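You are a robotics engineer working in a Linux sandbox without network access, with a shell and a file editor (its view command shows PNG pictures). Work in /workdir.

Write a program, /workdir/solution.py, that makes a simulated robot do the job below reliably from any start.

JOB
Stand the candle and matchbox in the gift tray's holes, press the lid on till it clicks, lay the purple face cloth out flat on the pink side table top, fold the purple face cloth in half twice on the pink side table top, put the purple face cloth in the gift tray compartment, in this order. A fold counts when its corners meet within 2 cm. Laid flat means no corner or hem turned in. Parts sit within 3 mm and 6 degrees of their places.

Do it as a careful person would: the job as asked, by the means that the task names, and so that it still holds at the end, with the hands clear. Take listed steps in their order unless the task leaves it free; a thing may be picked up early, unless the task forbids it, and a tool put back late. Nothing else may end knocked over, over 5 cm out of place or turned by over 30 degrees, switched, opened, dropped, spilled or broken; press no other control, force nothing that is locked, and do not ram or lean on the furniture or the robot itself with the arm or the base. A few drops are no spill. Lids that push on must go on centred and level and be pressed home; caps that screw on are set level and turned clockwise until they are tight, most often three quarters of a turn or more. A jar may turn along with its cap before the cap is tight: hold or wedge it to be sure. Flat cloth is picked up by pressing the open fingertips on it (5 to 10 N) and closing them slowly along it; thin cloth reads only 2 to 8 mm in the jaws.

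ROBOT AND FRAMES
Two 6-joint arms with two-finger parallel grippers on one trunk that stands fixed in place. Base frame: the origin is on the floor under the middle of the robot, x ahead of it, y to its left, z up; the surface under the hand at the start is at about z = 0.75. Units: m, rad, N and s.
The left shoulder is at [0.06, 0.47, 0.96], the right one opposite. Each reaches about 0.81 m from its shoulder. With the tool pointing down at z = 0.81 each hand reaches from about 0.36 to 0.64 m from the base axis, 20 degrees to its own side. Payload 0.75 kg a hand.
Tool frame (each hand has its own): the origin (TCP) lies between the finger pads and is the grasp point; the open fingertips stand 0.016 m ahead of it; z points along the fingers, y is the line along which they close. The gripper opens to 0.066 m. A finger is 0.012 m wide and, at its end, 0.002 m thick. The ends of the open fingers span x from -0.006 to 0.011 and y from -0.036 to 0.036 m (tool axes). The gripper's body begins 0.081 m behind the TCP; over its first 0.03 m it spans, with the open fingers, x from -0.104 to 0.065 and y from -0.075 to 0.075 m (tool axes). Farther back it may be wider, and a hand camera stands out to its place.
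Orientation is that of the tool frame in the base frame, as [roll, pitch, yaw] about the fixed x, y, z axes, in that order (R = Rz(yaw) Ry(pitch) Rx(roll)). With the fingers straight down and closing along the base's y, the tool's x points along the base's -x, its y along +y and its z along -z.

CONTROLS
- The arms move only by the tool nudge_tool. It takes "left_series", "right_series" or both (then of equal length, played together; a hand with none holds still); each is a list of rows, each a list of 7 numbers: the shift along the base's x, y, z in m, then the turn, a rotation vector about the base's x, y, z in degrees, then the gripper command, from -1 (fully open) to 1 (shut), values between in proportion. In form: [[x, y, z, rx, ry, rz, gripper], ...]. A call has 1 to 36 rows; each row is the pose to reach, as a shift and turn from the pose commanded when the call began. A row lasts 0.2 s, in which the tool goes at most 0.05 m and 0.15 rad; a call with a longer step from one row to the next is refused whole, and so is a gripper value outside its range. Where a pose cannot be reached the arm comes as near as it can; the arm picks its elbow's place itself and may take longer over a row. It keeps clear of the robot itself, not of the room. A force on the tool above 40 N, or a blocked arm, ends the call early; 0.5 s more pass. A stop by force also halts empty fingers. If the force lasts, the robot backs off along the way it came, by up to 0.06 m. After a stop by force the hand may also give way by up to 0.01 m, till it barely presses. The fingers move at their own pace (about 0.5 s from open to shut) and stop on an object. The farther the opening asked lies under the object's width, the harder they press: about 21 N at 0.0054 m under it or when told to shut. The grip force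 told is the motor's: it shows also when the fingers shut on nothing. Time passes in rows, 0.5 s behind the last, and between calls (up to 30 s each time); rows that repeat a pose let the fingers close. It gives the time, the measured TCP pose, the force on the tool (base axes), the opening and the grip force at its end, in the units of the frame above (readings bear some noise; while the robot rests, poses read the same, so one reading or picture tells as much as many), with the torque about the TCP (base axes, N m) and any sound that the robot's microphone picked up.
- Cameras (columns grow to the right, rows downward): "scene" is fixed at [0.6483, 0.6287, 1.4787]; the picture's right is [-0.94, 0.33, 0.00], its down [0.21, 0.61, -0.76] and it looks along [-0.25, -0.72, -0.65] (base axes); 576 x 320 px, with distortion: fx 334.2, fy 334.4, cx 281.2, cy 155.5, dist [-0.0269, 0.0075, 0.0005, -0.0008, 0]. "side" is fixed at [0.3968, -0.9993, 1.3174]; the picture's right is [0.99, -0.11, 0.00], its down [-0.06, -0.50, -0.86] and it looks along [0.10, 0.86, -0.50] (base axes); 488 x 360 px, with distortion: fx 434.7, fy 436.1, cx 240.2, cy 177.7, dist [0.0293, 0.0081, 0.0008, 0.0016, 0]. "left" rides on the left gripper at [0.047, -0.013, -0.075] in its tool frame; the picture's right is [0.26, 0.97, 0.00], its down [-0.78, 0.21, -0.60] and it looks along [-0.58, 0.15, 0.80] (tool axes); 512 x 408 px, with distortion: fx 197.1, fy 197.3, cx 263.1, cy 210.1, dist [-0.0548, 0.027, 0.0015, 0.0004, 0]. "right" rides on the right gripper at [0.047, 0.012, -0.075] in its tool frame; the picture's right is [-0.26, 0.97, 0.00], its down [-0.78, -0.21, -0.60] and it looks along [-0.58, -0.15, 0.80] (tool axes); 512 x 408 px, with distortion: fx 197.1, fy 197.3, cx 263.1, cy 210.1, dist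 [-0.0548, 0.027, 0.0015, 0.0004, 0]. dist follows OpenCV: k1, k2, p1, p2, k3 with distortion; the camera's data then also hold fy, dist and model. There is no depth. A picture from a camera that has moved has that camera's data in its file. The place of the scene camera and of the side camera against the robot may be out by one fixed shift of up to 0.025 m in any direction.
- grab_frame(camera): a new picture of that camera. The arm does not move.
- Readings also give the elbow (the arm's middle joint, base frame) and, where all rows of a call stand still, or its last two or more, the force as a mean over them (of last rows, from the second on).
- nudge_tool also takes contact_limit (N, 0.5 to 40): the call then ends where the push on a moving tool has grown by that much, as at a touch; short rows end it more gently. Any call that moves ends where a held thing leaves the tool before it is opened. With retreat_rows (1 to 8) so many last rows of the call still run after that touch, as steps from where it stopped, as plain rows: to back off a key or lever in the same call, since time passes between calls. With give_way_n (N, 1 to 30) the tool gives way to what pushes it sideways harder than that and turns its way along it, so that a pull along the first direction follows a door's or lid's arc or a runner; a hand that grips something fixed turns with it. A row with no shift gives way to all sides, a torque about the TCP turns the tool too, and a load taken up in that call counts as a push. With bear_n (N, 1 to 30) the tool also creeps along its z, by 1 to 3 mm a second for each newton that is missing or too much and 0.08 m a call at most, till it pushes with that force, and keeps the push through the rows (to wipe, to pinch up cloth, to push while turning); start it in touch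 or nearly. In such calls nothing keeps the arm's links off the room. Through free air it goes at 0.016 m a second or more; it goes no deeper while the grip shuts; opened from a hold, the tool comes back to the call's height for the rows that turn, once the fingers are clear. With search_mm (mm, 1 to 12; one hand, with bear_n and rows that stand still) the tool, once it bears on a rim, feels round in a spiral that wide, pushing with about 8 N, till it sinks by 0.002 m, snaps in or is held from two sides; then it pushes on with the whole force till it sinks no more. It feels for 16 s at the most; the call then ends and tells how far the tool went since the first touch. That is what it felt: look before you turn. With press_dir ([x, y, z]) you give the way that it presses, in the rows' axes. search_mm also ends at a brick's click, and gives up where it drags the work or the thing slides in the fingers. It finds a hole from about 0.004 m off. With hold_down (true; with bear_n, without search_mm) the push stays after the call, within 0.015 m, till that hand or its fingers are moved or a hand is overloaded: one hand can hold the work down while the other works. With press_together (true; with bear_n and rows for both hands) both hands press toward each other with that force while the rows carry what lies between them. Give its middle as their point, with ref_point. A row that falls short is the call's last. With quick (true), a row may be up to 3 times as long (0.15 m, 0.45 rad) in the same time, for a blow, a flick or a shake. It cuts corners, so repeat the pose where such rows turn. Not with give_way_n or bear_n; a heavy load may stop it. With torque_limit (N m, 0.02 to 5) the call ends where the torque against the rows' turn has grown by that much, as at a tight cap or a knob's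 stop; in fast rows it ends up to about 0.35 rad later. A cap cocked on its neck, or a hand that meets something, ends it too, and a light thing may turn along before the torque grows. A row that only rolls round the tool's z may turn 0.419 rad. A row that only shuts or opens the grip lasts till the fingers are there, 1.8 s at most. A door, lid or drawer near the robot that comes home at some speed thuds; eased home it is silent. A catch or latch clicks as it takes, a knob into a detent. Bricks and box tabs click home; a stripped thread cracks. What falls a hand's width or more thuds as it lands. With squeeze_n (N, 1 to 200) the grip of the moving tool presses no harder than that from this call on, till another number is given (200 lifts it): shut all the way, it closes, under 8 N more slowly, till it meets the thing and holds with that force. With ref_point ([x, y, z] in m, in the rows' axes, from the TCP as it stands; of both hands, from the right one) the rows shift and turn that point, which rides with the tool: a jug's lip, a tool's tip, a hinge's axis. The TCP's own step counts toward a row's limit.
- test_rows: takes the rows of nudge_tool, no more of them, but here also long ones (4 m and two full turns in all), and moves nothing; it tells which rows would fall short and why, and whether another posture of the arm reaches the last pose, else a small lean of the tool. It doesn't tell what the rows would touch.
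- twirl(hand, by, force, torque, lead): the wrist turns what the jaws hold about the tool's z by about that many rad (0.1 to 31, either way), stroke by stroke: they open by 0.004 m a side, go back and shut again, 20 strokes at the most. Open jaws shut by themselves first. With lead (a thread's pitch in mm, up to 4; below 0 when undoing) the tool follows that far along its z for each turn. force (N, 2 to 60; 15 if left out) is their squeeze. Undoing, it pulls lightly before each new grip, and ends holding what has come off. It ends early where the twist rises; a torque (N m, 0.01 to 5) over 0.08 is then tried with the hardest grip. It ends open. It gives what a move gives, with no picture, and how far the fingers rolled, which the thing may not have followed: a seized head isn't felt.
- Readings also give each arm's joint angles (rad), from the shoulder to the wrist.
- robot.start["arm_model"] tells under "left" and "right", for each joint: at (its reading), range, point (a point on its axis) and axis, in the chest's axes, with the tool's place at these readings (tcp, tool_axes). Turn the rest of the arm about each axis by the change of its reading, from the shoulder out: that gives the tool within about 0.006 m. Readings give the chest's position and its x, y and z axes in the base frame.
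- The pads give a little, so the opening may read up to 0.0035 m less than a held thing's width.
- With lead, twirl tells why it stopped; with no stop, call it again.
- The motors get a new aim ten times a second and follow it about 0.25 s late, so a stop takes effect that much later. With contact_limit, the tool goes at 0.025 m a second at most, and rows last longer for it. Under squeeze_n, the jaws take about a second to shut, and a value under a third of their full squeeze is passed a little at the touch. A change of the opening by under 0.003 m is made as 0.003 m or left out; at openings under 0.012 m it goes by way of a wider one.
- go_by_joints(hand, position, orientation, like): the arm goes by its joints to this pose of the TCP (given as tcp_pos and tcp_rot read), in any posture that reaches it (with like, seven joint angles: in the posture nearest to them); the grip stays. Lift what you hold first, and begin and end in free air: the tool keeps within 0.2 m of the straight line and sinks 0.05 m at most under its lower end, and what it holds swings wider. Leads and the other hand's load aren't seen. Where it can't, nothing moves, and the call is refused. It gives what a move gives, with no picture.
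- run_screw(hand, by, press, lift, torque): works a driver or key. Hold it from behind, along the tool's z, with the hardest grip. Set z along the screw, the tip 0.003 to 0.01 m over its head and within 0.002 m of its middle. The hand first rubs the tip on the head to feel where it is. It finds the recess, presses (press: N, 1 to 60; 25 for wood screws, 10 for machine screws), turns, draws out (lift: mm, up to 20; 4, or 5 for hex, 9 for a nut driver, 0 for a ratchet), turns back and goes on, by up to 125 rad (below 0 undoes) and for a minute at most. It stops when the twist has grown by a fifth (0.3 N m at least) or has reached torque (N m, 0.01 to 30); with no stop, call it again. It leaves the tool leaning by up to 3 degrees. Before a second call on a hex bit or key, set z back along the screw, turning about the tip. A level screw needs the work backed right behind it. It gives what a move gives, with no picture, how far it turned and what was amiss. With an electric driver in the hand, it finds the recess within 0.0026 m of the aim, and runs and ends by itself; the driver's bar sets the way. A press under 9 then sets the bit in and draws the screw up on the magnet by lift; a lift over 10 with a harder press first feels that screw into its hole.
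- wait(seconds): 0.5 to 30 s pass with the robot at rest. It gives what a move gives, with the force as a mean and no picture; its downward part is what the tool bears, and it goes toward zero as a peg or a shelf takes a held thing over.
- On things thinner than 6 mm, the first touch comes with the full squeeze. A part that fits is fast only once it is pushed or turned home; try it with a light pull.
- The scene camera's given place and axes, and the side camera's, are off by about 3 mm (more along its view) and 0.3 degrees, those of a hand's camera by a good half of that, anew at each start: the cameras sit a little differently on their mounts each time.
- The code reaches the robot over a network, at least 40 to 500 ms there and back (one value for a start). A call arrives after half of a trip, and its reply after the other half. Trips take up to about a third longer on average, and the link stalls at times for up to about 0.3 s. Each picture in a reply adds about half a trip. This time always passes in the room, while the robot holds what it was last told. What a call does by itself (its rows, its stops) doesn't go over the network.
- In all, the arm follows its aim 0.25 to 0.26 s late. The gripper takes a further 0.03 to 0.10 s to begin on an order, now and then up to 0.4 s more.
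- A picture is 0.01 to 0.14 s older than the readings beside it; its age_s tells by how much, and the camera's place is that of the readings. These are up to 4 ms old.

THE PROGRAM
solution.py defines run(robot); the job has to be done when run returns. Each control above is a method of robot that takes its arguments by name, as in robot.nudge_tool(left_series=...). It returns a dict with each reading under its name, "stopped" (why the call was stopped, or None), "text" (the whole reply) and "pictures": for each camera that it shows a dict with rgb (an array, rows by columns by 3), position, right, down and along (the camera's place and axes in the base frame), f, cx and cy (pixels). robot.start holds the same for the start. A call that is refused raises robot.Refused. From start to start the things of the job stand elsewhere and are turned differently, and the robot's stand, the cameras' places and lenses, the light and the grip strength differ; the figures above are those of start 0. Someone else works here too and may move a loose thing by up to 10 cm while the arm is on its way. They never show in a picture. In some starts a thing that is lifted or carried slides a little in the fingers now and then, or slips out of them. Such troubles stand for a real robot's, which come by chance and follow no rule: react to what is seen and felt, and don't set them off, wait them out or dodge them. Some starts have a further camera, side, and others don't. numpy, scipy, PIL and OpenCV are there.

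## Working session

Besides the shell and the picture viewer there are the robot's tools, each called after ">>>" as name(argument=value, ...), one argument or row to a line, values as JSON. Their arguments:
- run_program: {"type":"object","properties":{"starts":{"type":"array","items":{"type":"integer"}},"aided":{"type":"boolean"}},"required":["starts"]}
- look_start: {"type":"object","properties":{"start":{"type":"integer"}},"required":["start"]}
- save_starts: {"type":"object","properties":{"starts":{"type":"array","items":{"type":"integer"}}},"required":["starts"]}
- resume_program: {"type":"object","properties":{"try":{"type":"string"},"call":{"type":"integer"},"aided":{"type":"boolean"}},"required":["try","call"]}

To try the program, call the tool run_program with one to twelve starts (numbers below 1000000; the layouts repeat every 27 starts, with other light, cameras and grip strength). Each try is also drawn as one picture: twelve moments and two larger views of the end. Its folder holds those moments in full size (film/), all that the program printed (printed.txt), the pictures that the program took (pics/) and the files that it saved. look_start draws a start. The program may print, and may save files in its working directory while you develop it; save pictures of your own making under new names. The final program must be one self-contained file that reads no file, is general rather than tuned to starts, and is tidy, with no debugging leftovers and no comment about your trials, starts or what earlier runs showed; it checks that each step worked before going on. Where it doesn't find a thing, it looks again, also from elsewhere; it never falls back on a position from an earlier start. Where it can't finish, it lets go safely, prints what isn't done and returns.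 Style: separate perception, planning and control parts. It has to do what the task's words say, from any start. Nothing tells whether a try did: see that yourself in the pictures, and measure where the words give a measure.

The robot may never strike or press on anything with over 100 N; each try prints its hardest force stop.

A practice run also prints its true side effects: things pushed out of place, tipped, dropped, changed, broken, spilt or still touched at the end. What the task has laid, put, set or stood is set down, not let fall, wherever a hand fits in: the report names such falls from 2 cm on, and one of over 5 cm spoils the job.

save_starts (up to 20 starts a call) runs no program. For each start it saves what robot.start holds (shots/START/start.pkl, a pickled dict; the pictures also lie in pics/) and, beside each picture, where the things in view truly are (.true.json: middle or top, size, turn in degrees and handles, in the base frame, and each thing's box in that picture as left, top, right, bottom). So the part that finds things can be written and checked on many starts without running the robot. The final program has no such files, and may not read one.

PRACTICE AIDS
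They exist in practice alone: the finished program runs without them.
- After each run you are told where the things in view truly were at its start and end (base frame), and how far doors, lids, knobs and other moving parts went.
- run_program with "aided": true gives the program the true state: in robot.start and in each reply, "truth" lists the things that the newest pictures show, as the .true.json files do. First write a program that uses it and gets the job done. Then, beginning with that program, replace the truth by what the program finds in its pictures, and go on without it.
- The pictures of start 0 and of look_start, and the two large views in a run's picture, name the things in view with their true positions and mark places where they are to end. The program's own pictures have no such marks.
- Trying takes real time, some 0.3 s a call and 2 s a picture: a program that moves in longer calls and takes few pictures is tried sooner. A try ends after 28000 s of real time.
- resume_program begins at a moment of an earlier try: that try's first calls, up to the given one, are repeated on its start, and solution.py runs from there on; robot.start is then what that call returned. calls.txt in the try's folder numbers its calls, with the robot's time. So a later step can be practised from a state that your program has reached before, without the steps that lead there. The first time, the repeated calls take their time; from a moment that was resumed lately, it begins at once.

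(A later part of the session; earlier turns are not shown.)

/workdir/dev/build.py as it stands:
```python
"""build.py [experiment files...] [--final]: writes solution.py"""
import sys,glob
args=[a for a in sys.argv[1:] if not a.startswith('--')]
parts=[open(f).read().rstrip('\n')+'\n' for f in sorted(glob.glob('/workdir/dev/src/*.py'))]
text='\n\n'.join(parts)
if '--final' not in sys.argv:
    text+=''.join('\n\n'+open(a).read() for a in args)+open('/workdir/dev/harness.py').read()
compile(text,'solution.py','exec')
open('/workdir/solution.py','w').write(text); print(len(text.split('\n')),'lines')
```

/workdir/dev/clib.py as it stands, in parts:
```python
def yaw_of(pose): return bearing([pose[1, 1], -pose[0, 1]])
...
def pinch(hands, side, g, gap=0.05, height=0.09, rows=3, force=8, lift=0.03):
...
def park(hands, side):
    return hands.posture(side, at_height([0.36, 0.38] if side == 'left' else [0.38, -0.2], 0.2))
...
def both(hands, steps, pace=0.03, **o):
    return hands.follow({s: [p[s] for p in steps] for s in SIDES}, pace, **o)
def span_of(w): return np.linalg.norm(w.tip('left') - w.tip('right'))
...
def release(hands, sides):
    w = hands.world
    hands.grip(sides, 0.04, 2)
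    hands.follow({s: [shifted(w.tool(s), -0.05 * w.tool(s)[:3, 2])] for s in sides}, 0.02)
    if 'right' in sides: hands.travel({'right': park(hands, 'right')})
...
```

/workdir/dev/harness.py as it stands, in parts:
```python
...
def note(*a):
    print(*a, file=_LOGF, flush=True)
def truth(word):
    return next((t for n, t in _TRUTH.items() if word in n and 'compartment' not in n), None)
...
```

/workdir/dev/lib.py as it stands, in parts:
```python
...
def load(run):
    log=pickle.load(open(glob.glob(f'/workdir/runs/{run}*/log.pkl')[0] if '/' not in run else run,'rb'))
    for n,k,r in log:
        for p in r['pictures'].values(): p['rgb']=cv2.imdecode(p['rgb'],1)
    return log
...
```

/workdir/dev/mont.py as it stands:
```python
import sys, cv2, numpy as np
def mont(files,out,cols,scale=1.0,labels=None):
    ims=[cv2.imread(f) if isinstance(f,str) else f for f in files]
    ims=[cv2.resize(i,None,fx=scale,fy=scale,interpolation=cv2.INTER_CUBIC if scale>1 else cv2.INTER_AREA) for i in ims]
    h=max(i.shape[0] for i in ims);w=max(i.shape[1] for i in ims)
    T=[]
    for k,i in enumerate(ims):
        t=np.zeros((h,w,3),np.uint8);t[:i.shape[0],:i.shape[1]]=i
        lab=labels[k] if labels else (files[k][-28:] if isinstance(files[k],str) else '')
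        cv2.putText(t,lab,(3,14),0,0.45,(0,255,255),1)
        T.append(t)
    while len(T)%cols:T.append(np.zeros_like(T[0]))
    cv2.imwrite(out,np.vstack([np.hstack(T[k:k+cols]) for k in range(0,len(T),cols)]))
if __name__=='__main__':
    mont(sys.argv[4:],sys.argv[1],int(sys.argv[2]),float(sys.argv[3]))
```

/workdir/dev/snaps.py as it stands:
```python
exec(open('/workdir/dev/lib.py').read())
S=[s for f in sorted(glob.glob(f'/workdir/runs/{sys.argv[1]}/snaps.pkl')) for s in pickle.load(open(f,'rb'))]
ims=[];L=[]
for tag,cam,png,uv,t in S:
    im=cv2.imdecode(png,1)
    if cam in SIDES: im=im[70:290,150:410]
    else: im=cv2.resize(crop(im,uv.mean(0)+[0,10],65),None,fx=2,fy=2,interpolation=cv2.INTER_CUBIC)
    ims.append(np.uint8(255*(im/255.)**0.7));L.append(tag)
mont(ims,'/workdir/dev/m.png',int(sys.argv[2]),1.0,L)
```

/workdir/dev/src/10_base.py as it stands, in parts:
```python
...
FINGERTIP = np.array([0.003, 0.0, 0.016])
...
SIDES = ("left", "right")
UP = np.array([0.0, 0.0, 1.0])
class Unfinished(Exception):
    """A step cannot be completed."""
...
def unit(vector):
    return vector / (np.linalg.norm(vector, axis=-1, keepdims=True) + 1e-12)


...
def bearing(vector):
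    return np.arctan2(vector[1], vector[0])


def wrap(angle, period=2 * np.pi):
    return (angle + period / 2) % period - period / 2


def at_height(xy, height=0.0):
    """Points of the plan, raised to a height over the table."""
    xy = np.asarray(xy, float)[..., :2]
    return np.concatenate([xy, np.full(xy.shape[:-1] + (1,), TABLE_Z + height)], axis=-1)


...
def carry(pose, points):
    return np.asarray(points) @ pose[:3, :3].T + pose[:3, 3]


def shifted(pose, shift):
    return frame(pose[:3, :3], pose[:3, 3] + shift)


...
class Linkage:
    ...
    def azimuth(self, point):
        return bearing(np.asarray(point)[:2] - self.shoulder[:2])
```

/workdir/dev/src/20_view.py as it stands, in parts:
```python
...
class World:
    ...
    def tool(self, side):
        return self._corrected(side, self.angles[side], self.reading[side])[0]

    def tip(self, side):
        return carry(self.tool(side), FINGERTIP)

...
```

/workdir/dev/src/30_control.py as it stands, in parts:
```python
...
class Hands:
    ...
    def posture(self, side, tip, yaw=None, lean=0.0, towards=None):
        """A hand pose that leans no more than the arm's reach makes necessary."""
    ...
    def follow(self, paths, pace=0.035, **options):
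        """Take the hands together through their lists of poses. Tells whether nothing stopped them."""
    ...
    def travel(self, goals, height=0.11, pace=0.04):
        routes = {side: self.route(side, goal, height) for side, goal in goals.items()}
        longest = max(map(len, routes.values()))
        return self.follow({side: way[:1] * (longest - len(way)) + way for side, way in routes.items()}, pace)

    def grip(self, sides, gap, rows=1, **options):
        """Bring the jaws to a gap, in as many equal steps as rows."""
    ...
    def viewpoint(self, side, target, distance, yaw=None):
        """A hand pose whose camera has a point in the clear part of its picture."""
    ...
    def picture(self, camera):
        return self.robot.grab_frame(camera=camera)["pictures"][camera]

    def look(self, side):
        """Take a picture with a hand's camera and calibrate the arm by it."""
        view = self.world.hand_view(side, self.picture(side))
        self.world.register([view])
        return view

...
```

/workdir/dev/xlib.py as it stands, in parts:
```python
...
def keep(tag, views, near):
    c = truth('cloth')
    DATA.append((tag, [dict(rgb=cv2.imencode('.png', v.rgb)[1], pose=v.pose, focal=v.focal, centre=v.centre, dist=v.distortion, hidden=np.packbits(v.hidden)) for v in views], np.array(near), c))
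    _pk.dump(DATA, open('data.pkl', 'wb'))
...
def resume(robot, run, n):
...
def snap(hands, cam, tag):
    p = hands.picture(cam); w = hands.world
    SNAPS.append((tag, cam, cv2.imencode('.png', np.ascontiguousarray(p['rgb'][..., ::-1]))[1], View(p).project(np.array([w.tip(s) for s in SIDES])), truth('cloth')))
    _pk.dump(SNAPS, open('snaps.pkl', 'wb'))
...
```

View /workdir/start0/pics/000_scene.png

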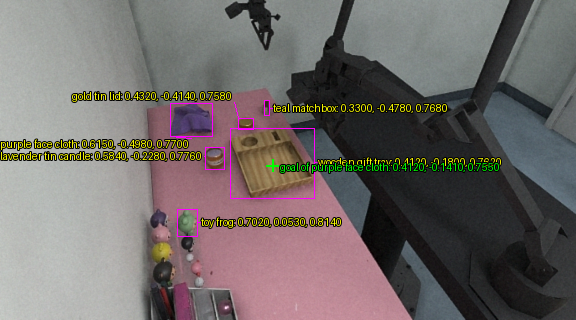

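```bash
cd /workdir; python3 - <<'E'
import json,glob
for f in ['start0/pics/000_scene.true.json']+glob.glob('shots/0/pics/*scene.true.json'):
    try:
        for t in json.load(open(f)) if isinstance(json.load(open(f)),list) else json.load(open(f)).get('things',[]):
            print(json.dumps(t)[:600])
        break
    except Exception as e: print(e)
E
ls shots | tr '\n' ' '; tail -5 runs/013_start12/trace.txt
```

```text
[Errno 2] No such file or directory: 'start0/pics/000_scene.true.json'
{"name": "lavender tin candle", "centre": [0.584, -0.228, 0.776], "size": [0.056, 0.056, 0.052], "yaw": -41.0, "tilt": 0, "foot_top_z": [0.75, 0.802], "box": [205, 147, 224, 169]}
{"name": "teal matchbox", "centre": [0.33, -0.478, 0.768], "size": [0.053, 0.015, 0.037], "yaw": 66.0, "tilt": 0, "foot_top_z": [0.75, 0.787], "box": [264, 100, 269, 115]}
{"name": "gold tin lid", "centre": [0.432, -0.414, 0.758], "size": [0.058, 0.058, 0.016], "yaw": -152.0, "tilt": 0, "foot_top_z": [0.75, 0.766], "box": [238, 118, 253, 129]}
{"name": "purple face cloth", "centre": [0.615, -0.498, 0.77], "corners": [[0.712, -0.435, 0.754], [0.569, -0.402, 0.765], [0.598, -0.641, 0.753], [0.68, -0.601, 0.77]], "top_z": 0.807, "own_corners": [[0.635, -0.425, 0.756], [0.559, -0.487, 0.753], [0.598, -0.641, 0.753], [0.712, -0.435, 0.754]], "lies_open": 0.36, "box": [170, 103, 212, 136]}
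{"name": "pink side table top", "top": [0.533, -0.058, 0.75], "size": [1.21, 0.51], "yaw": -90.0}
{"name": "gift tray compartment", "top": [0.412, -0.141, 0.755], "size": [0.19, 0.19], "yaw": -90.0}
{"name": "wooden gift tray", "centre": [0.412, -0.18, 0.762], "size": [0.282, 0.204, 0.024], "yaw": -90.0, "tilt": 0, "foot_top_z": [0.75, 0.774], "box": [230, 128, 314, 198]}
{"name": "toy frog", "centre": [0.702, 0.053, 0.814], "size": [0.052, 0.048, 0.068], "yaw": -104.0, "tilt": 0, "foot_top_z": [0.78, 0.848], "box": [177, 209, 197, 236]}
0 1 10 11 12 13 14 15 16 17 18 19 2 20 21 22 23 24 25 26 27 28 29 3 30 31 32 33 34 35 36 37 38 39 4 5 6 7 8 9   File "solution.py", line 1128, in pair_pinch
    if None in [None if g is None else 1 for g in G.values()]: raise Unfinished('reach')
                                                               ^^^^^^^^^^^^^^^^^^^^^^^^^
<run_path>.Unfinished: reach
```

```bash
cd /workdir; cat > dev/e6.py <<'E'
def held(hands, s, p, h, yaw):
    p = at_height(p, h)
    return hands.posture(s, p, yaw, 0.3 * np.clip((p[0] - 0.4) / 0.1, 0, 1), hands.world.linkage[s].azimuth(p))
def pose_at(hands, s, corner, along, inward, ang, gap=0.048, depth=0.038, m2=0.006):
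    for a in sorted(np.radians(np.arange(0, 91, 5)), key=lambda a: abs(a - np.radians(ang))):
        d = np.cos(a) * along + np.sin(a) * inward
        off = m2 * (np.cos(2 * a) * (np.cos(a) * inward - np.sin(a) * along))
        xy = corner + (depth - gap / 2) * d + off
        az = hands.world.linkage[s].azimuth(xy)
        g = hands.posture(s, at_height(xy, 0.003), az + wrap(bearing(d) + np.pi / 2 - az, np.pi))
        if -g[2, 2] > np.cos(0.66): note('ANG', s, np.degrees(a)); return g
    raise Unfinished('reach')
def pair_pinch(hands, T, near, far, ang, gap=0.048, depth=0.038):
    hands.travel({'left': park(hands, 'left')})
    G = {s: pose_at(hands, s, T[near[k]], unit(T[near[1 - k]] - T[near[k]]), unit(T[far[k]] - T[near[k]]), ang, gap, depth) for k, s in enumerate(SIDES)}
    if not all(pinch(hands, s, G[s], gap, lift=0.015, rows=2) for s in SIDES): release(hands, SIDES); return None
    return G
def drag(hands, G, span, end):
    P = lambda x, h: {s: held(hands, s, [x, 0.125 + sg * span / 2], h, yaw_of(G[s])) for s, sg in zip(SIDES, (1, -1))}
    x = np.mean([hands.world.tip(s)[0] for s in SIDES])
    both(hands, [P(x * 0.7 + 0.3 * 0.42, 0.12), P(0.42, 0.32), P(0.257, 0.31), P(0.257, 0.12)], 0.03); snap(hands, 'scene', 'hang')
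    both(hands, [P(0.37, 0.04), P(0.52, 0.025), P(0.545, end)], 0.03)
def let_go(hands, gap, away):
    w = hands.world; tips = {s: w.tip(s) for s in SIDES}
    hands.grip(SIDES, gap, 1)
    hands.follow({s: [shifted(w.tool(s), away), shifted(w.tool(s), away + UP * 0.06)] for s in SIDES}, 0.025)
    hands.travel({'right': park(hands, 'right'), 'left': hands.viewpoint('left', at_height([0.43, 0.125]), 0.42)})
    v = hands.look('left'); return v, tips
def pairs(T):
    order = np.argsort(T[:, 0]); near, far = order[:2], order[2:]
    return near[np.argsort(-T[near, 1])], far[np.argsort(-T[far, 1])]
def run(robot):
    w, hands = resume(robot, '011_start12', 162)
    get = lambda: np.array(truth('cloth')['own_corners'])
    T = get()[:, :2]; near, far = pairs(T)
    for ang, end, gap2, away in ((0, 0.012, 0.05, [0, 0, 0.02]), (45, 0.012, 0.05, [0, 0, 0.02]), (90, 0.012, 0.05, [0, 0, 0.02]),
                                (90, 0.014, 0.03, [0.04, 0, 0.0]), (45, 0.014, 0.03, [0.04, 0, 0.0]), (0, 0.03, 0.05, [0.02, 0, 0.02]), (45, 0.03, 0.05, [0, 0, 0.02]), (90, 0.03, 0.05, [0, 0, 0.02])):
        G = pair_pinch(hands, get()[:, :2], far, near, 45)
        if G is None: hands.picture('scene'); continue
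        drag(hands, G, span_of(w), 0.012); v, tips = let_go(hands, 0.05, np.array([0, 0, 0.02])); keep('drag', [v], [0.43, 0.125])
        T = get(); note('DRAG', truth('cloth')['lies_open'], truth('cloth')['top_z'], *(np.round((T[k] - tips[s]) * 1e3) for s, k in zip(SIDES, far)), np.linalg.norm(tips['left'] - tips['right']))
        T = T[:, :2]; G = pair_pinch(hands, T, near, far, ang)
        if G is None: hands.picture('scene'); continue
        run_ = unit(T[far].mean(0) - T[near].mean(0)) * 0.15; hem = unit(T[near[0]] - T[near[1]])
        both(hands, [{s: held(hands, s, carry(G[s], FINGERTIP)[:2] + u * run_ - sg * 0.015 * np.cos(np.radians(ang)) * hem, h, yaw_of(G[s])) for s, sg in zip(SIDES, (1, -1))} for u, h in ((0.15, 0.05), (0.45, 0.06), (0.75, end + 0.01), (1, end))], 0.02)
        snap(hands, 'scene', f'held {ang} {end}')
        v, tips = let_go(hands, gap2, np.array(away)); keep(f'fold {ang}', [v], [0.43, 0.125])
        T2 = get(); note('FOLD', ang, end, gap2, away, *(np.round((T2[k] - tips[s] + UP * (tips[s][2] - 0.75)) * 1e3) for s, k in zip(SIDES, near)), 'slid', np.round((T2[far, :2] - T[far]).ravel() * 1e3))
E
python3 dev/build.py dev/xlib.py dev/clib.py dev/e6.py
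```

```text
1217 lines
```

>>> resume_program(
  try="011_start12",
  call=162,
  aided=true,
)

```text
start 12: the program ran to its end; ended at 447 s after 52 calls; force stops 0; side effects: bauble was pushed out of place; picture: runs/014_start12/film.png
truly, at the start (base frame, m): lavender tin candle middle [0.64, -0.086, 0.776], turned -71.0 degrees; teal matchbox middle [0.347, -0.428, 0.768], turned -59.0 degrees; gold tin lid middle [0.588, -0.286, 0.758], turned -105.0 degrees; purple face cloth middle [0.577, -0.506, 0.771], its own corners [[0.577, -0.429, 0.753], [0.525, -0.514, 0.753], [0.612, -0.644, 0.753], [0.648, -0.421, 0.754]], 34% lying open; pink side table top top [0.533, -0.058, 0.75], turned -90.0 degrees; gift tray compartment top [0.412, -0.141, 0.755], turned -90.0 degrees; curled wax shaving middle [0.413, 0.596, 0.751], turned 50.0 degrees; curled wax shaving middle [0.415, 0.586, 0.751], turned 45.0 degrees; pink glass bead middle [0.444, 0.567, 0.757], turned -50.0 degrees; curled wax shaving middle [0.421, 0.58, 0.751], turned 47.0 degrees; curled wax shaving middle [0.41, 0.611, 0.751], turned 33.0 degrees; curled wax shaving middle [0.405, 0.567, 0.751], turned 0.0 degrees; curled wax shaving middle [0.388, 0.568, 0.751], turned 105.0 degrees; curled wax shaving middle [0.378, 0.579, 0.751], turned -2.0 degrees; curled wax shaving middle [0.402, 0.618, 0.751], turned 21.0 degrees; curled wax shaving middle [0.379, 0.568, 0.751], turned 81.0 degrees
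truly, at the end (base frame, m): lavender tin candle middle [0.64, -0.086, 0.776], turned -71.0 degrees; teal matchbox middle [0.347, -0.428, 0.768], turned -59.0 degrees; gold tin lid middle [0.588, -0.286, 0.758], turned -105.0 degrees; purple face cloth middle [0.489, 0.129, 0.753], its own corners [[0.624, -0.001, 0.753], [0.616, 0.271, 0.756], [0.345, 0.259, 0.754], [0.366, -0.011, 0.768]], 99% lying open; pink side table top top [0.533, -0.058, 0.75], turned -90.0 degrees; gift tray compartment top [0.422, -0.198, 0.755], turned -105.0 degrees; wooden gift tray middle [0.412, -0.236, 0.762], turned -105.0 degrees; small film bag middle [0.494, 0.506, 0.752]; curled wax shaving middle [0.405, 0.567, 0.751], turned 0.0 degrees; curled wax shaving middle [0.419, 0.566, 0.751], turned 38.0 degrees; pink glass bead middle [0.444, 0.567, 0.757], turned -50.0 degrees; pink table drawer middle [0.427, 0.387, 0.675], slid to 0.0 (shut 0.0, open 0.21); steel tweezers middle [0.318, 0.592, 0.754], turned 1.0 degrees; purple glass bead middle [0.478, 0.574, 0.756], turned 50.0 degrees; black resin bow middle [0.495, 0.586, 0.752], turned 10.0 degrees; snow globe middle [0.671, 0.475, 0.894], turned -89.0 degrees
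truly, parts that move: pink table drawer slides from 0 (shut) to 210 (open) mm: 0 at the start, 0 to 0 on the way, 0 at the end; clear craft case lid turns from 0 (shut) to 170 (open) degrees: -0 at the start, -0 to -0 on the way, -0 at the end; bright pink case lid turns from 0 (shut) to 170 (open) degrees: 0 at the start, 0 to 0 on the way, 0 at the end
last):
  File "solution.py", line 1212, in run
    _main(spy)
    ~~~~~^^^^^
  File "solution.py", line 1159, in run
    G = pair_pinch(hands, get()[:, :2], far, near, 45)
  File "solution.py", line 1136, in pair_pinch
    G = {s: pose_at(hands, s, T[near[k]], unit(T[near[1 - k]] - T[near[k]]), unit(T[far[k]] - T[near[k]]), ang, gap, depth) for k, s in enumerate(SIDES)}
            ~~~~~~~^^^^^^^^^^^^^^^^^^^^^^^^^^^^^^^^^^^^^^^^^^^^^^^^^^^^^^^^^^^^^^^^^^^^^^^^^^^^^^^^^^^^^^^^^^^^^^^^^^^^^^^^
  File "solution.py", line 1133, in pose_at
    raise Unfinished('reach')
<run_path>.Unfinished: reach

calls 52 real 158
```

```bash
cd /workdir; cut -c1-260 runs/014_start12/trace.txt | head -70; python3 dev/snaps.py '014*' 4
```

```text
calibrate True
orient True [ 0.5304 -0.0568  0.0021  0.4105 -0.1814  0.0009] {'name': 'wooden gift tray', 'centre': [0.412, -0.236, 0.762], 'size': [0.282, 0.204, 0.024], 'yaw': -105.0, 'tilt': 0, 'foot_top_z': [0.75, 0.774]}
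[ 0.5286 -0.0581  0.0044  0.4089 -0.1825  0.0037]
  #1 t344.4 l n7 [ 38.6 157.  -74.3] g-1.00 -> [0.3586, 0.37, 0.9682] F[-0.4, -1.0, 1.2] w0.0658 0.1   stops so far: 1, the hardest at 46 N
ANG left 45.0
ANG right 45.0
  #2 t347.3 l n10 [ 211.1 -132.8 -165.7] g-0.45 -> [0.571, 0.2411, 0.7996] F[0.9, 0.1, 2.2] w0.0478 0.1   stops so far: 1, the hardest at 46 N
  #3 t348.9 l n5 [  1.8  -0.5 -28.6] g-0.45 -> [0.5714, 0.2426, 0.7712] F[0.1, 0.6, 1.9] w0.0476 0.1   stops so far: 1, the hardest at 46 N
  #4 t350.3 l n4 [0. 0. 0.] g-0.45 -> [0.5731, 0.242, 0.7693] F[-4.1, 2.8, 10.7] w0.0478 0.3 {'bear_n': 8, 'press_dir': [0, 0, -1]}  stops so far: 1, the hardest at 46 N
  #5 t356.4 l n2 [0. 0. 0.] g1.00 -> [0.5721, 0.2368, 0.7693] F[-5.6, 1.9, 8.5] w0.0052 3.4 {'bear_n': 8, 'press_dir': [0, 0, -1]}  stops so far: 1, the hardest at 46 N
  #6 t357.2 l n1 [0. 0. 0.] g1.00 -> [0.5721, 0.2368, 0.7693] F[-5.4, 1.9, 10.2] w0.0052 4.1   stops so far: 1, the hardest at 46 N
  #7 t358.7 l n2 [ 3.7 -1.8 25. ] g1.00 -> [0.5681, 0.2391, 0.7715] F[-1.9, -0.6, -1.1] w0.0029 33.0   stops so far: 1, the hardest at 46 N
PINCH left [-1.  4.  3.] [1. 3. 1.] [-0. -2.  1.] 0.0052 0.0029
  #8 t361.6 r n10 [ 168.4  174.  -188.1] g-0.45 -> [0.5521, -0.0296, 0.7917] F[1.7, 1.6, 1.8] w0.0476 0.0   stops so far: 1, the hardest at 46 N
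  #9 t363.2 r n5 [  4.2  10.4 -23.5] g-0.45 -> [0.5565, -0.0198, 0.7708] F[-6.1, -5.3, 5.3] w0.0476 0.0   stops so far: 1, the hardest at 46 N
  #10 t364.6 r n4 [0. 0. 0.] g-0.45 -> [0.558, -0.0184, 0.7702] F[-6.9, -7.6, 6.7] w0.0476 0.0 {'bear_n': 8, 'press_dir': [0, 0, -1]}  stops so far: 1, the hardest at 46 N
  #11 t371.0 r n2 [0. 0. 0.] g1.00 -> [0.5565, -0.0103, 0.7704] F[1.0, 0.6, 9.8] w0.0 24.0 {'bear_n': 8, 'press_dir': [0, 0, -1]}  stops so far: 1, the hardest at 46 N
  #12 t371.9 r n1 [0. 0. 0.] g1.00 -> [0.5564, -0.0103, 0.7704] F[0.3, 1.6, 9.1] w0.0 24.9   stops so far: 1, the hardest at 46 N
  #13 t372.9 r n2 [ 1.   1.  23.4] g1.00 -> [0.5523, -0.0145, 0.7705] F[-2.5, -2.6, 1.3] w0.0 24.5   stops so far: 1, the hardest at 46 N
PINCH right [ 3.  3. 13.] [ 4.  5. 12.] [ 3. 13. 13.] 0.0 0.0
  #14 t374.6 l n2 [0. 0. 0.] g-0.21 -> [0.5709, 0.2383, 0.7744] F[5.0, -1.4, -1.0] w0.04 0.1 | r n2 [0. 0. 0.] g-0.21 -> [0.5521, -0.0145, 0.7713] F[0.6, 0.6, 0.0] w0.04 0.1   stops so far: 1, the hardest at 46 N
  #15 t375.8 l n3 [-1.  -0.1 50. ] g-0.21 -> [0.5671, 0.2401, 0.8163] F[-0.4, -1.1, -2.8] w0.04 0.1 | r n3 [-15.9 -14.2  43. ] g-0.21 -> [0.5358, -0.0296, 0.8054] F[10.0, 7.8, -2.5] w0.04 0.0   stops so far: 1, the hardest at 46 N
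  #16 t378.4 r n10 [-155.8 -173.7  154.9] g-0.21 -> [0.3845, -0.2012, 0.978] F[4.8, 4.6, 0.5] w0.04 0.0   stops so far: 1, the hardest at 46 N
  #17 grab_frame {'camera': 'scene'}
  #18 t381.3 l n10 [-214.5  139.8  140.5] g-0.21 -> [0.3616, 0.3727, 0.9771] F[4.1, -2.4, 1.3] w0.04 0.2   stops so far: 1, the hardest at 46 N
ANG left 45.0
ANG right 45.0
  #19 t384.7 l n11 [ 220.5 -130.7 -182.9] g-0.45 -> [0.5808, 0.2503, 0.7951] F[0.4, -0.1, 0.8] w0.0481 0.1   stops so far: 1, the hardest at 46 N
  #20 t386.1 l n4 [  2.2  -4.1 -24.1] g-0.45 -> [0.5821, 0.2472, 0.7707] F[0.3, 0.0, 3.5] w0.0478 0.0   stops so far: 1, the hardest at 46 N
  #21 t387.6 l n4 [0. 0. 0.] g-0.45 -> [0.5827, 0.247, 0.7689] F[-6.4, 3.0, 10.3] w0.0481 0.2 {'bear_n': 8, 'press_dir': [0, 0, -1]}  stops so far: 1, the hardest at 46 N
  #22 t393.6 l n2 [0. 0. 0.] g1.00 -> [0.5827, 0.2414, 0.7688] F[-3.5, 1.4, 9.0] w0.0061 4.5 {'bear_n': 8, 'press_dir': [0, 0, -1]}  stops so far: 1, the hardest at 46 N
  #23 t394.4 l n1 [0. 0. 0.] g1.00 -> [0.5827, 0.2414, 0.7688] F[-2.4, 0.8, 9.3] w0.0061 4.5   stops so far: 1, the hardest at 46 N
  #24 t395.5 l n2 [ 3.7 -1.7 25.1] g1.00 -> [0.5781, 0.2445, 0.7703] F[2.5, -1.2, -1.2] w0.0061 4.6   stops so far: 1, the hardest at 46 N
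PINCH left [-1.  3.  3.] [-0.  2.  1.] [ 0. -4.  1.] 0.0061 0.0061
  #25 t398.6 r n11 [ 184.5  189.3 -198.2] g-0.45 -> [0.5693, -0.0172, 0.7825] F[1.1, 1.2, 1.4] w0.0481 0.0   stops so far: 1, the hardest at 46 N
  #26 t400.0 r n4 [  3.9   3.5 -14.6] g-0.45 -> [0.5737, -0.0119, 0.7705] F[-4.6, -4.4, 5.8] w0.0481 0.1   stops so far: 1, the hardest at 46 N
  #27 t401.4 r n4 [0. 0. 0.] g-0.45 -> [0.5756, -0.0103, 0.77] F[-6.1, -4.6, 8.6] w0.0481 0.1 {'bear_n': 8, 'press_dir': [0, 0, -1]}  stops so far: 1, the hardest at 46 N
  #28 t402.9 r n2 [0. 0. 0.] g1.00 -> [0.5736, -0.0051, 0.7699] F[-1.3, 0.7, 8.7] w0.002 33.2 {'bear_n': 8, 'press_dir': [0, 0, -1]}  stops so far: 1, the hardest at 46 N
  #29 t403.9 r n1 [0. 0. 0.] g1.00 -> [0.5735, -0.0052, 0.7699] F[-3.2, -3.0, 9.1] w0.002 32.8   stops so far: 1, the hardest at 46 N
  #30 t404.9 r n2 [-0.6 -0.4 19.7] g1.00 -> [0.569, -0.0089, 0.7705] F[9.5, 9.5, -0.3] w0.002 33.1   stops so far: 1, the hardest at 46 N
PINCH right [ 4.  5. 13.] [ 6.  7. 13.] [ 4. 12. 13.] 0.002 0.002
  #31 t407.4 l n2 [0. 0. 0.] g-0.21 -> [0.5787, 0.2438, 0.7723] F[-1.4, -0.2, -0.6] w0.04 0.0 | r n2 [0. 0. 0.] g-0.21 -> [0.5697, -0.0087, 0.771] F[0.5, -0.2, 0.4] w0.0397 0.0   stops so far: 1, the hardest at 46 N
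  #32 t408.6 l n3 [-0.8 -0.2 50. ] g-0.21 -> [0.578, 0.2442, 0.815] F[0.1, -0.3, -2.9] w0.04 0.1 | r n3 [-17.2 -15.9  44.5] g-0.21 -> [0.5493, -0.0268, 0.8028] F[8.8, 7.9, -2.2] w0.0397 0.1   stops so far: 1, the hardest at 46 N
  #33 t411.2 r n10 [-168.4 -177.6  157.4] g-0.21 -> [0.3881, -0.2, 0.9774] F[5.1, 5.2, 0.7] w0.0397 0.0   stops so far: 1, the hardest at 46 N
  #34 grab_frame {'camera': 'scene'}
  #35 t414.1 l n10 [-226.2  135.7  140.7] g-0.21 -> [0.3607, 0.3754, 0.9768] F[4.2, -2.4, 0.1] w0.04 0.0   stops so far: 1, the hardest at 46 N
ANG left 45.0
ANG right 45.0
  #36 t417.5 l n11 [ 233.9 -128.8 -182.7] g-0.45 -> [0.5933, 0.25, 0.7955] F[0.3, -0.9, 2.3] w0.0481 0.0   stops so far: 1, the hardest at 46 N
  #37 t419.0 l n4 [  2.1   0.9 -24.4] g-0.45 -> [0.5962, 0.25, 0.7759] F[-0.7, -0.4, 6.5] w0.0476 0.0   stops so far: 1, the hardest at 46 N
  #38 t420.4 l n4 [0. 0. 0.] g-0.45 -> [0.596, 0.2494, 0.7723] F[-3.0, 0.2, 8.1] w0.0476 0.1 {'bear_n': 8, 'press_dir': [0, 0, -1]}  stops so far: 1, the hardest at 46 N
  #39 t426.4 l n2 [0. 0. 0.] g1.00 -> [0.5962, 0.2487, 0.7689] F[-7.2, 2.8, 9.8] w0.0061 6.7 {'bear_n': 8, 'press_dir': [0, 0, -1]}  stops so far: 1, the hardest at 46 N
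  #40 t427.2 l n1 [0. 0. 0.] g1.00 -> [0.5962, 0.2487, 0.7689] F[-6.5, 2.4, 9.5] w0.0061 6.6   stops so far: 1, the hardest at 46 N
  #41 t428.8 l n2 [ 3.6 -1.6 25.3] g1.00 -> [0.592, 0.2499, 0.7705] F[2.9, -1.5, -0.7] w0.0043 32.8   stops so far: 1, the hardest at 46 N
PINCH left [1. 1. 8.] [1. 0. 4.] [ 1. -1.  1.] 0.0061 0.0043
  #42 t431.6 r n11 [ 199.2  194.3 -198.3] g-0.45 -> [0.5858, -0.013, 0.7804] F[-1.1, -0.3, 1.8] w0.0478 0.0   stops so far: 1, the hardest at 46 N
  #43 t433.0 r n4 [  6.3   4.1 -13.3] g-0.45 -> [0.592, -0.009, 0.77] F[-9.0, -7.8, 6.1] w0.0478 0.1   stops so far: 1, the hardest at 46 N
  #44 t434.4 r n4 [0. 0. 0.] g-0.45 -> [0.5943, -0.0073, 0.7697] F[-7.9, -7.2, 8.9] w0.0478 0.1 {'bear_n': 8, 'press_dir': [0, 0, -1]}  stops so far: 1, the hardest at 46 N
  #45 t435.9 r n2 [0. 0. 0.] g1.00 -> [0.5916, -0.0025, 0.7699] F[-6.6, -4.4, 8.8] w0.0 25.4 {'bear_n': 8, 'press_dir': [0, 0, -1]}  stops so far: 1, the hardest at 46 N
  #46 t436.7 r n1 [0. 0. 0.] g1.00 -> [0.5917, -0.0025, 0.7699] F[-5.6, -4.0, 8.7] w0.0 25.7   stops so far: 1, the hardest at 46 N
  #47 t437.7 r n2 [-0.3 -0.7 19.7] g1.00 -> [0.5885, -0.0048, 0.7701] F[10.6, 9.3, 0.4] w0.0 25.4   stops so far: 1, the hardest at 46 N
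PINCH right [ 3.  3. 14.] [ 6.  5. 14.] [ 3. 10. 14.] 0.0 0.0
  #48 t440.0 l n2 [0. 0. 0.] g-0.21 -> [0.5932, 0.2494, 0.7739] F[1.7, -1.2, -2.2] w0.0403 0.0 | r n2 [0. 0. 0.] g-0.21 -> [0.5883, -0.0046, 0.7705] F[-3.1, -2.1, 1.5] w0.04 0.1   stops so far: 1, the hardest at 46 N
  #49 t441.2 l n3 [-0.6 -0.3 50. ] g-0.21 -> [0.5918, 0.2502, 0.8136] F[2.5, -0.6, -2.9] w0.0403 0.0 | r n3 [-18.8 -21.3  41.8] g-0.21 -> [0.567, -0.0273, 0.8009] F[8.2, 7.0, -2.3] w0.04 0.1   stops so far: 1, the hardest at 46 N
  #50 t443.8 r n10 [-187.4 -175.5  159.1] g-0.21 -> [0.3853, -0.1972, 0.9774] F[5.4, 4.9, 0.1] w0.04 0.0   stops so far: 1, the hardest at 46 N
  #51 grab_frame {'camera': 'scene'}
  #52 t446.7 l n10 [-239.1  129.8  142.4] g-0.21 -> [0.3594, 0.3763, 0.9788] F[3.9, -1.6, -0.1] w0.0403 0.0   stops so far: 1, the hardest at 46 N
ANG left 45.0
Traceback (most recent call last):
  File "solution.py", line 1212, in runTraceback (most recent call last):
  File "/workdir/dev/snaps.py", line 9, in <module>
    mont(ims,'/workdir/dev/m.png',int(sys.argv[2]),1.0,L)
    ~~~~^^^^^^^^^^^^^^^^^^^^^^^^^^^^^^^^^^^^^^^^^^^^^^^^^
  File "/workdir/dev/mont.py", line 5, in mont
    h=max(i.shape[0] for i in ims);w=max(i.shape[1] for i in ims)
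ValueError: max() iterable argument is empty
```

View /workdir/runs/014_start12/film.png

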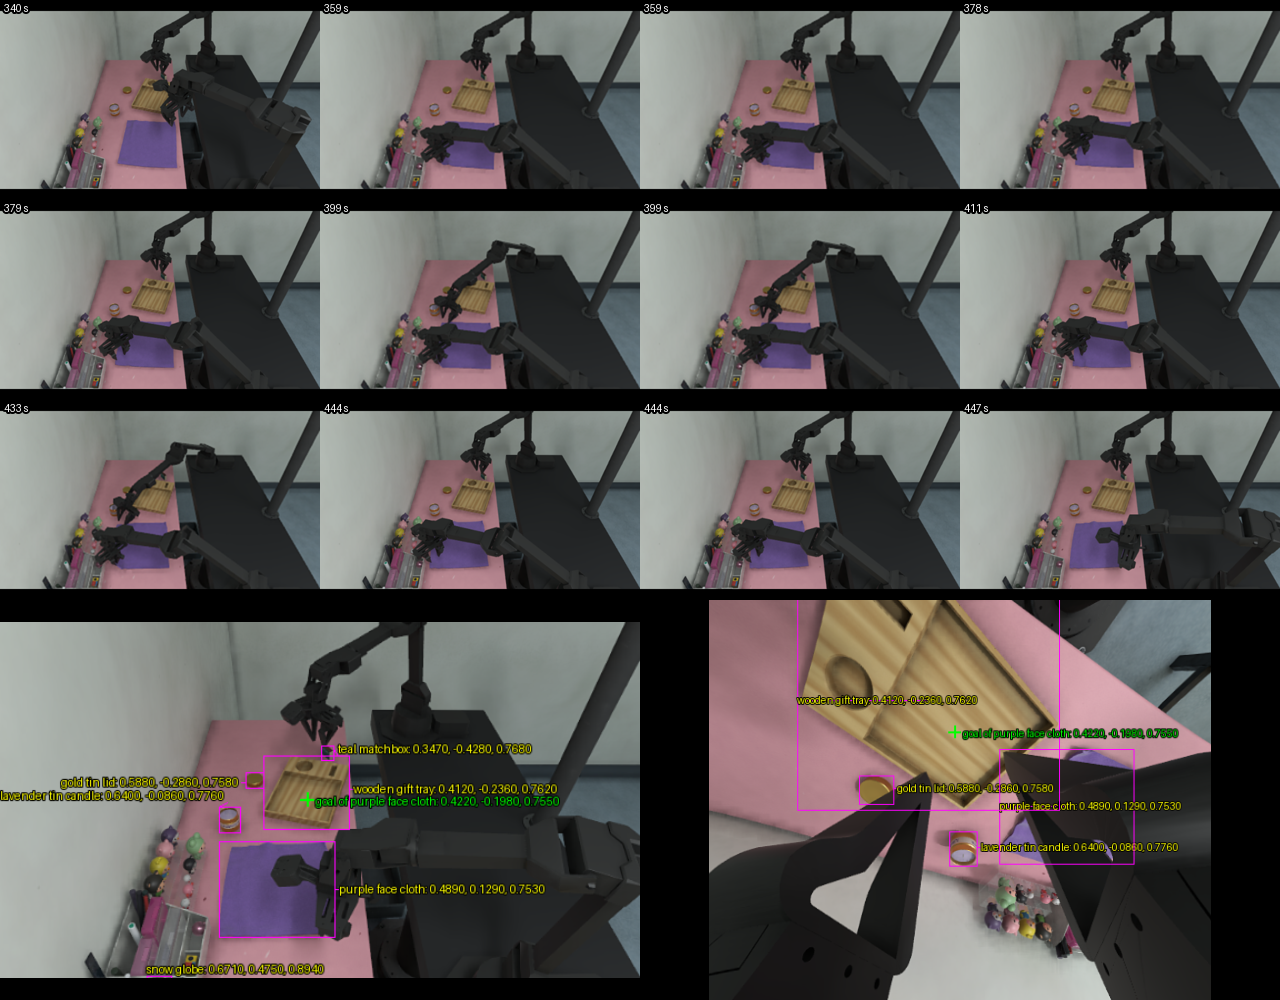

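```bash
cd /workdir; python3 - <<'E'
exec(open('dev/lib.py').read())
import pickle
s=pickle.load(open('shots/0/start.pkl','rb'))
print(s['arm_model']['right']['range'])
# where things stand, relative to the table's near edge
import json,glob,collections
T=collections.defaultdict(list)
for k in range(27):
    seen={}
    for f in glob.glob(f'shots/{k}/pics/*.true.json'):
        for t in json.load(open(f)): seen.setdefault(t['name'],t)
    e=seen['pink side table top']['top']; 
    for n,t in seen.items():
        c=t.get('centre') or t.get('top')
        T[n].append([c[0]-e[0]+0.2605,c[1]-e[1],c[2]-0.75,*(t.get('size',[0,0,0])+[0])[:3],t.get('yaw',0)])
for n,v in T.items():
    v=np.array(v); np.set_printoptions(precision=3); print(n,len(v),v.min(0)[:3],v.max(0)[:3],v[0,3:])
E
grep -ho "bauble[^;]*" -r runs/0*/printed.txt runs/0*/trace.txt | head -3; ls runs/014_start12
```

```text
[[-3.05433, 3.05433], [-1.81514, 1.22173], [0.0, 0.0], [0.03491, 3.10669], [-3.05433, 3.05433], [-1.8326, 2.19911], [-3.05433, 3.05433]]
calls.txt
film
film.png
log.pkl
pics
printed.txt
solution.py
trace.txtTraceback (most recent call last):
  File "<stdin>", line 11, in <module>
TypeError: string indices must be integers, not 'str'
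```

```bash
cd /workdir; python3 - <<'E'
import json,glob,collections,numpy as np
T=collections.defaultdict(list)
for k in range(27):
    seen={}
    for f in glob.glob(f'shots/{k}/pics/*.true.json'):
        d=json.load(open(f)); d=d if isinstance(d,list) else next(v for v in d.values() if isinstance(v,list))
        for t in d: seen.setdefault(t['name'],t)
    e=seen['pink side table top']['top']; 
    for n,t in seen.items():
        c=t.get('centre') or t.get('top')
        T[n].append([c[0]-e[0]+0.2605,c[1]-e[1],c[2]-0.75,*(t.get('size',[0,0,0])+[0])[:3],t.get('yaw',0)])
np.set_printoptions(precision=3,suppress=True,linewidth=200)
for n,v in T.items():
    v=np.array(v); print(n,len(v),v.min(0)[:3],v.max(0)[:3],v[0,3:])
E
grep -h "bauble" -r runs/*/trace.txt shots/*/pics/*.true.json | head -c 600
```

```text
lavender tin candle 27 [ 0.174 -0.322  0.026] [0.397 0.012 0.026] [  0.056   0.056   0.052 -41.   ]
teal matchbox 27 [ 0.05  -0.476  0.018] [ 0.354 -0.185  0.018] [ 0.053  0.015  0.037 66.   ]
gold tin lid 27 [ 0.094 -0.434  0.008] [ 0.382 -0.065  0.008] [   0.058    0.058    0.016 -152.   ]
purple face cloth 27 [ 0.23  -0.457  0.02 ] [ 0.349 -0.373  0.023] [0. 0. 0. 0.]
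pink side table top 27 [0.261 0.    0.   ] [0.261 0.    0.   ] [  1.21   0.51   0.   -90.  ]
gift tray compartment 27 [ 0.139 -0.083  0.005] [ 0.14  -0.083  0.005] [  0.19   0.19   0.   -90.  ]
wooden gift tray 17 [ 0.139 -0.122  0.012] [ 0.14  -0.122  0.012] [  0.282   0.204   0.024 -90.   ]
toy frog 15 [0.429 0.111 0.064] [0.43  0.111 0.064] [   0.052    0.048    0.068 -104.   ]
pink glass bead 9 [0.171 0.625 0.007] [0.172 0.625 0.007] [  0.014   0.013   0.013 -50.   ]
curled wax shaving 9 [0.13  0.625 0.001] [0.149 0.676 0.001] [ 0.018  0.007  0.003 45.   ]
green resin bow 4 [0.171 0.651 0.002] [0.172 0.651 0.002] [   0.02     0.012    0.005 -110.   ]
toy mouse 10 [0.435 0.162 0.053] [0.436 0.162 0.053] [   0.036    0.033    0.046 -104.   ]
toy crab 10 [0.425 0.234 0.047] [0.426 0.234 0.047] [  0.028   0.026   0.034 -98.   ]
toy duck 10 [0.437 0.196 0.042] [0.438 0.196 0.042] [  0.02    0.018   0.024 -98.   ]
toy lamb 8 [0.425 0.27  0.046] [0.426 0.27  0.046] [  0.024   0.022   0.031 -98.   ]
toy owl 10 [0.489 0.109 0.096] [0.489 0.109 0.096] [   0.046    0.043    0.06  -104.   ]
toy pig 8 [0.488 0.157 0.097] [0.488 0.157 0.097] [   0.047    0.044    0.061 -104.   ]
pink bauble 5 [0.383 0.338 0.035] [0.383 0.338 0.035] [  0.032   0.032   0.03  -90.   ]
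clear display stand 8 [0.461 0.184 0.033] [0.462 0.184 0.033] [  0.196   0.104   0.066 -90.   ]
toy chick 1 [0.489 0.206 0.097] [0.489 0.206 0.097] [   0.048    0.045    0.063 -104.   ]
green glass bead 3 [0.191 0.645 0.006] [0.191 0.645 0.006] [  0.012   0.011   0.011 -10.   ]
purple glass bead 3 [0.206 0.632 0.006] [0.206 0.632 0.006] [ 0.012  0.011  0.011 50.   ]
yellow glass bead 3 [0.203 0.667 0.006] [0.203 0.667 0.006] [  0.013   0.012   0.012 -70.   ]
cream glass bead 3 [0.218 0.662 0.005] [0.218 0.662 0.005] [ 0.011  0.01   0.01  30.   ]
green paint tube cap 1 [0.385 0.637 0.161] [0.385 0.637 0.161] [  0.021   0.021   0.014 178.   ]
brown resin bow 3 [0.185 0.668 0.002] [0.185 0.668 0.002] [  0.02    0.012   0.005 -15.   ]
grey glass bead 3 [0.202 0.684 0.006] [0.202 0.684 0.006] [  0.013   0.012   0.012 -90.   ]
black resin bow 2 [0.223 0.644 0.002] [0.223 0.644 0.002] [ 0.02   0.012  0.005 10.   ]
candle tin 1 [0.065 0.697 0.013] [0.065 0.697 0.013] [  0.058   0.056   0.026 -90.   ]
{"time_s": 0.0, "things": [{"name": "lavender tin candle", "centre": [0.597, -0.164, 0.776], "size": [0.056, 0.056, 0.052], "yaw": 7.0, "tilt": 0, "foot_top_z": [0.75, 0.802]}, {"name": "teal matchbox", "centre": [0.432, -0.459, 0.768], "size": [0.053, 0.015, 0.037], "yaw": -12.0, "tilt": 0, "foot_top_z": [0.75, 0.787]}, {"name": "gold tin lid", "centre": [0.618, -0.264, 0.758], "size": [0.058, 0.058, 0.016], "yaw": -89.0, "tilt": 0, "foot_top_z": [0.75, 0.766], "box": [71, 226, 94, 229]}, {"name": "purple face cloth", "centre": [0.53, -0.464, 0.771], "corners": [[0.637, -0.523, 0.775], [0.577
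```

```bash
cd /workdir; ls runs/014_start12/film; python3 - <<'E'
import cv2,glob,sys
sys.path.insert(0,'dev')
from mont import mont
f=sorted(glob.glob('runs/014_start12/film/*'))
ims=[cv2.imread(x) for x in f]
print([i.shape for i in ims])
a=ims[0]; b=ims[-1] if ims[-1].shape==a.shape else ims[11]
mont([cv2.resize(i[130:320,110:340],None,fx=2.6,fy=2.6,interpolation=cv2.INTER_CUBIC) for i in (a,ims[8])],'dev/m.png',2,1.0,['a','b'])
E
```

```text
00_340s.png
01_359s.png
02_359s.png
03_378s.png
04_379s.png
05_399s.png
06_399s.png
07_411s.png
08_433s.png
09_444s.png
10_444s.png
11_447s.png
[(400, 640, 3), (400, 640, 3), (400, 640, 3), (400, 640, 3), (400, 640, 3), (400, 640, 3), (400, 640, 3), (400, 640, 3), (400, 640, 3), (400, 640, 3), (400, 640, 3), (400, 640, 3)]
```

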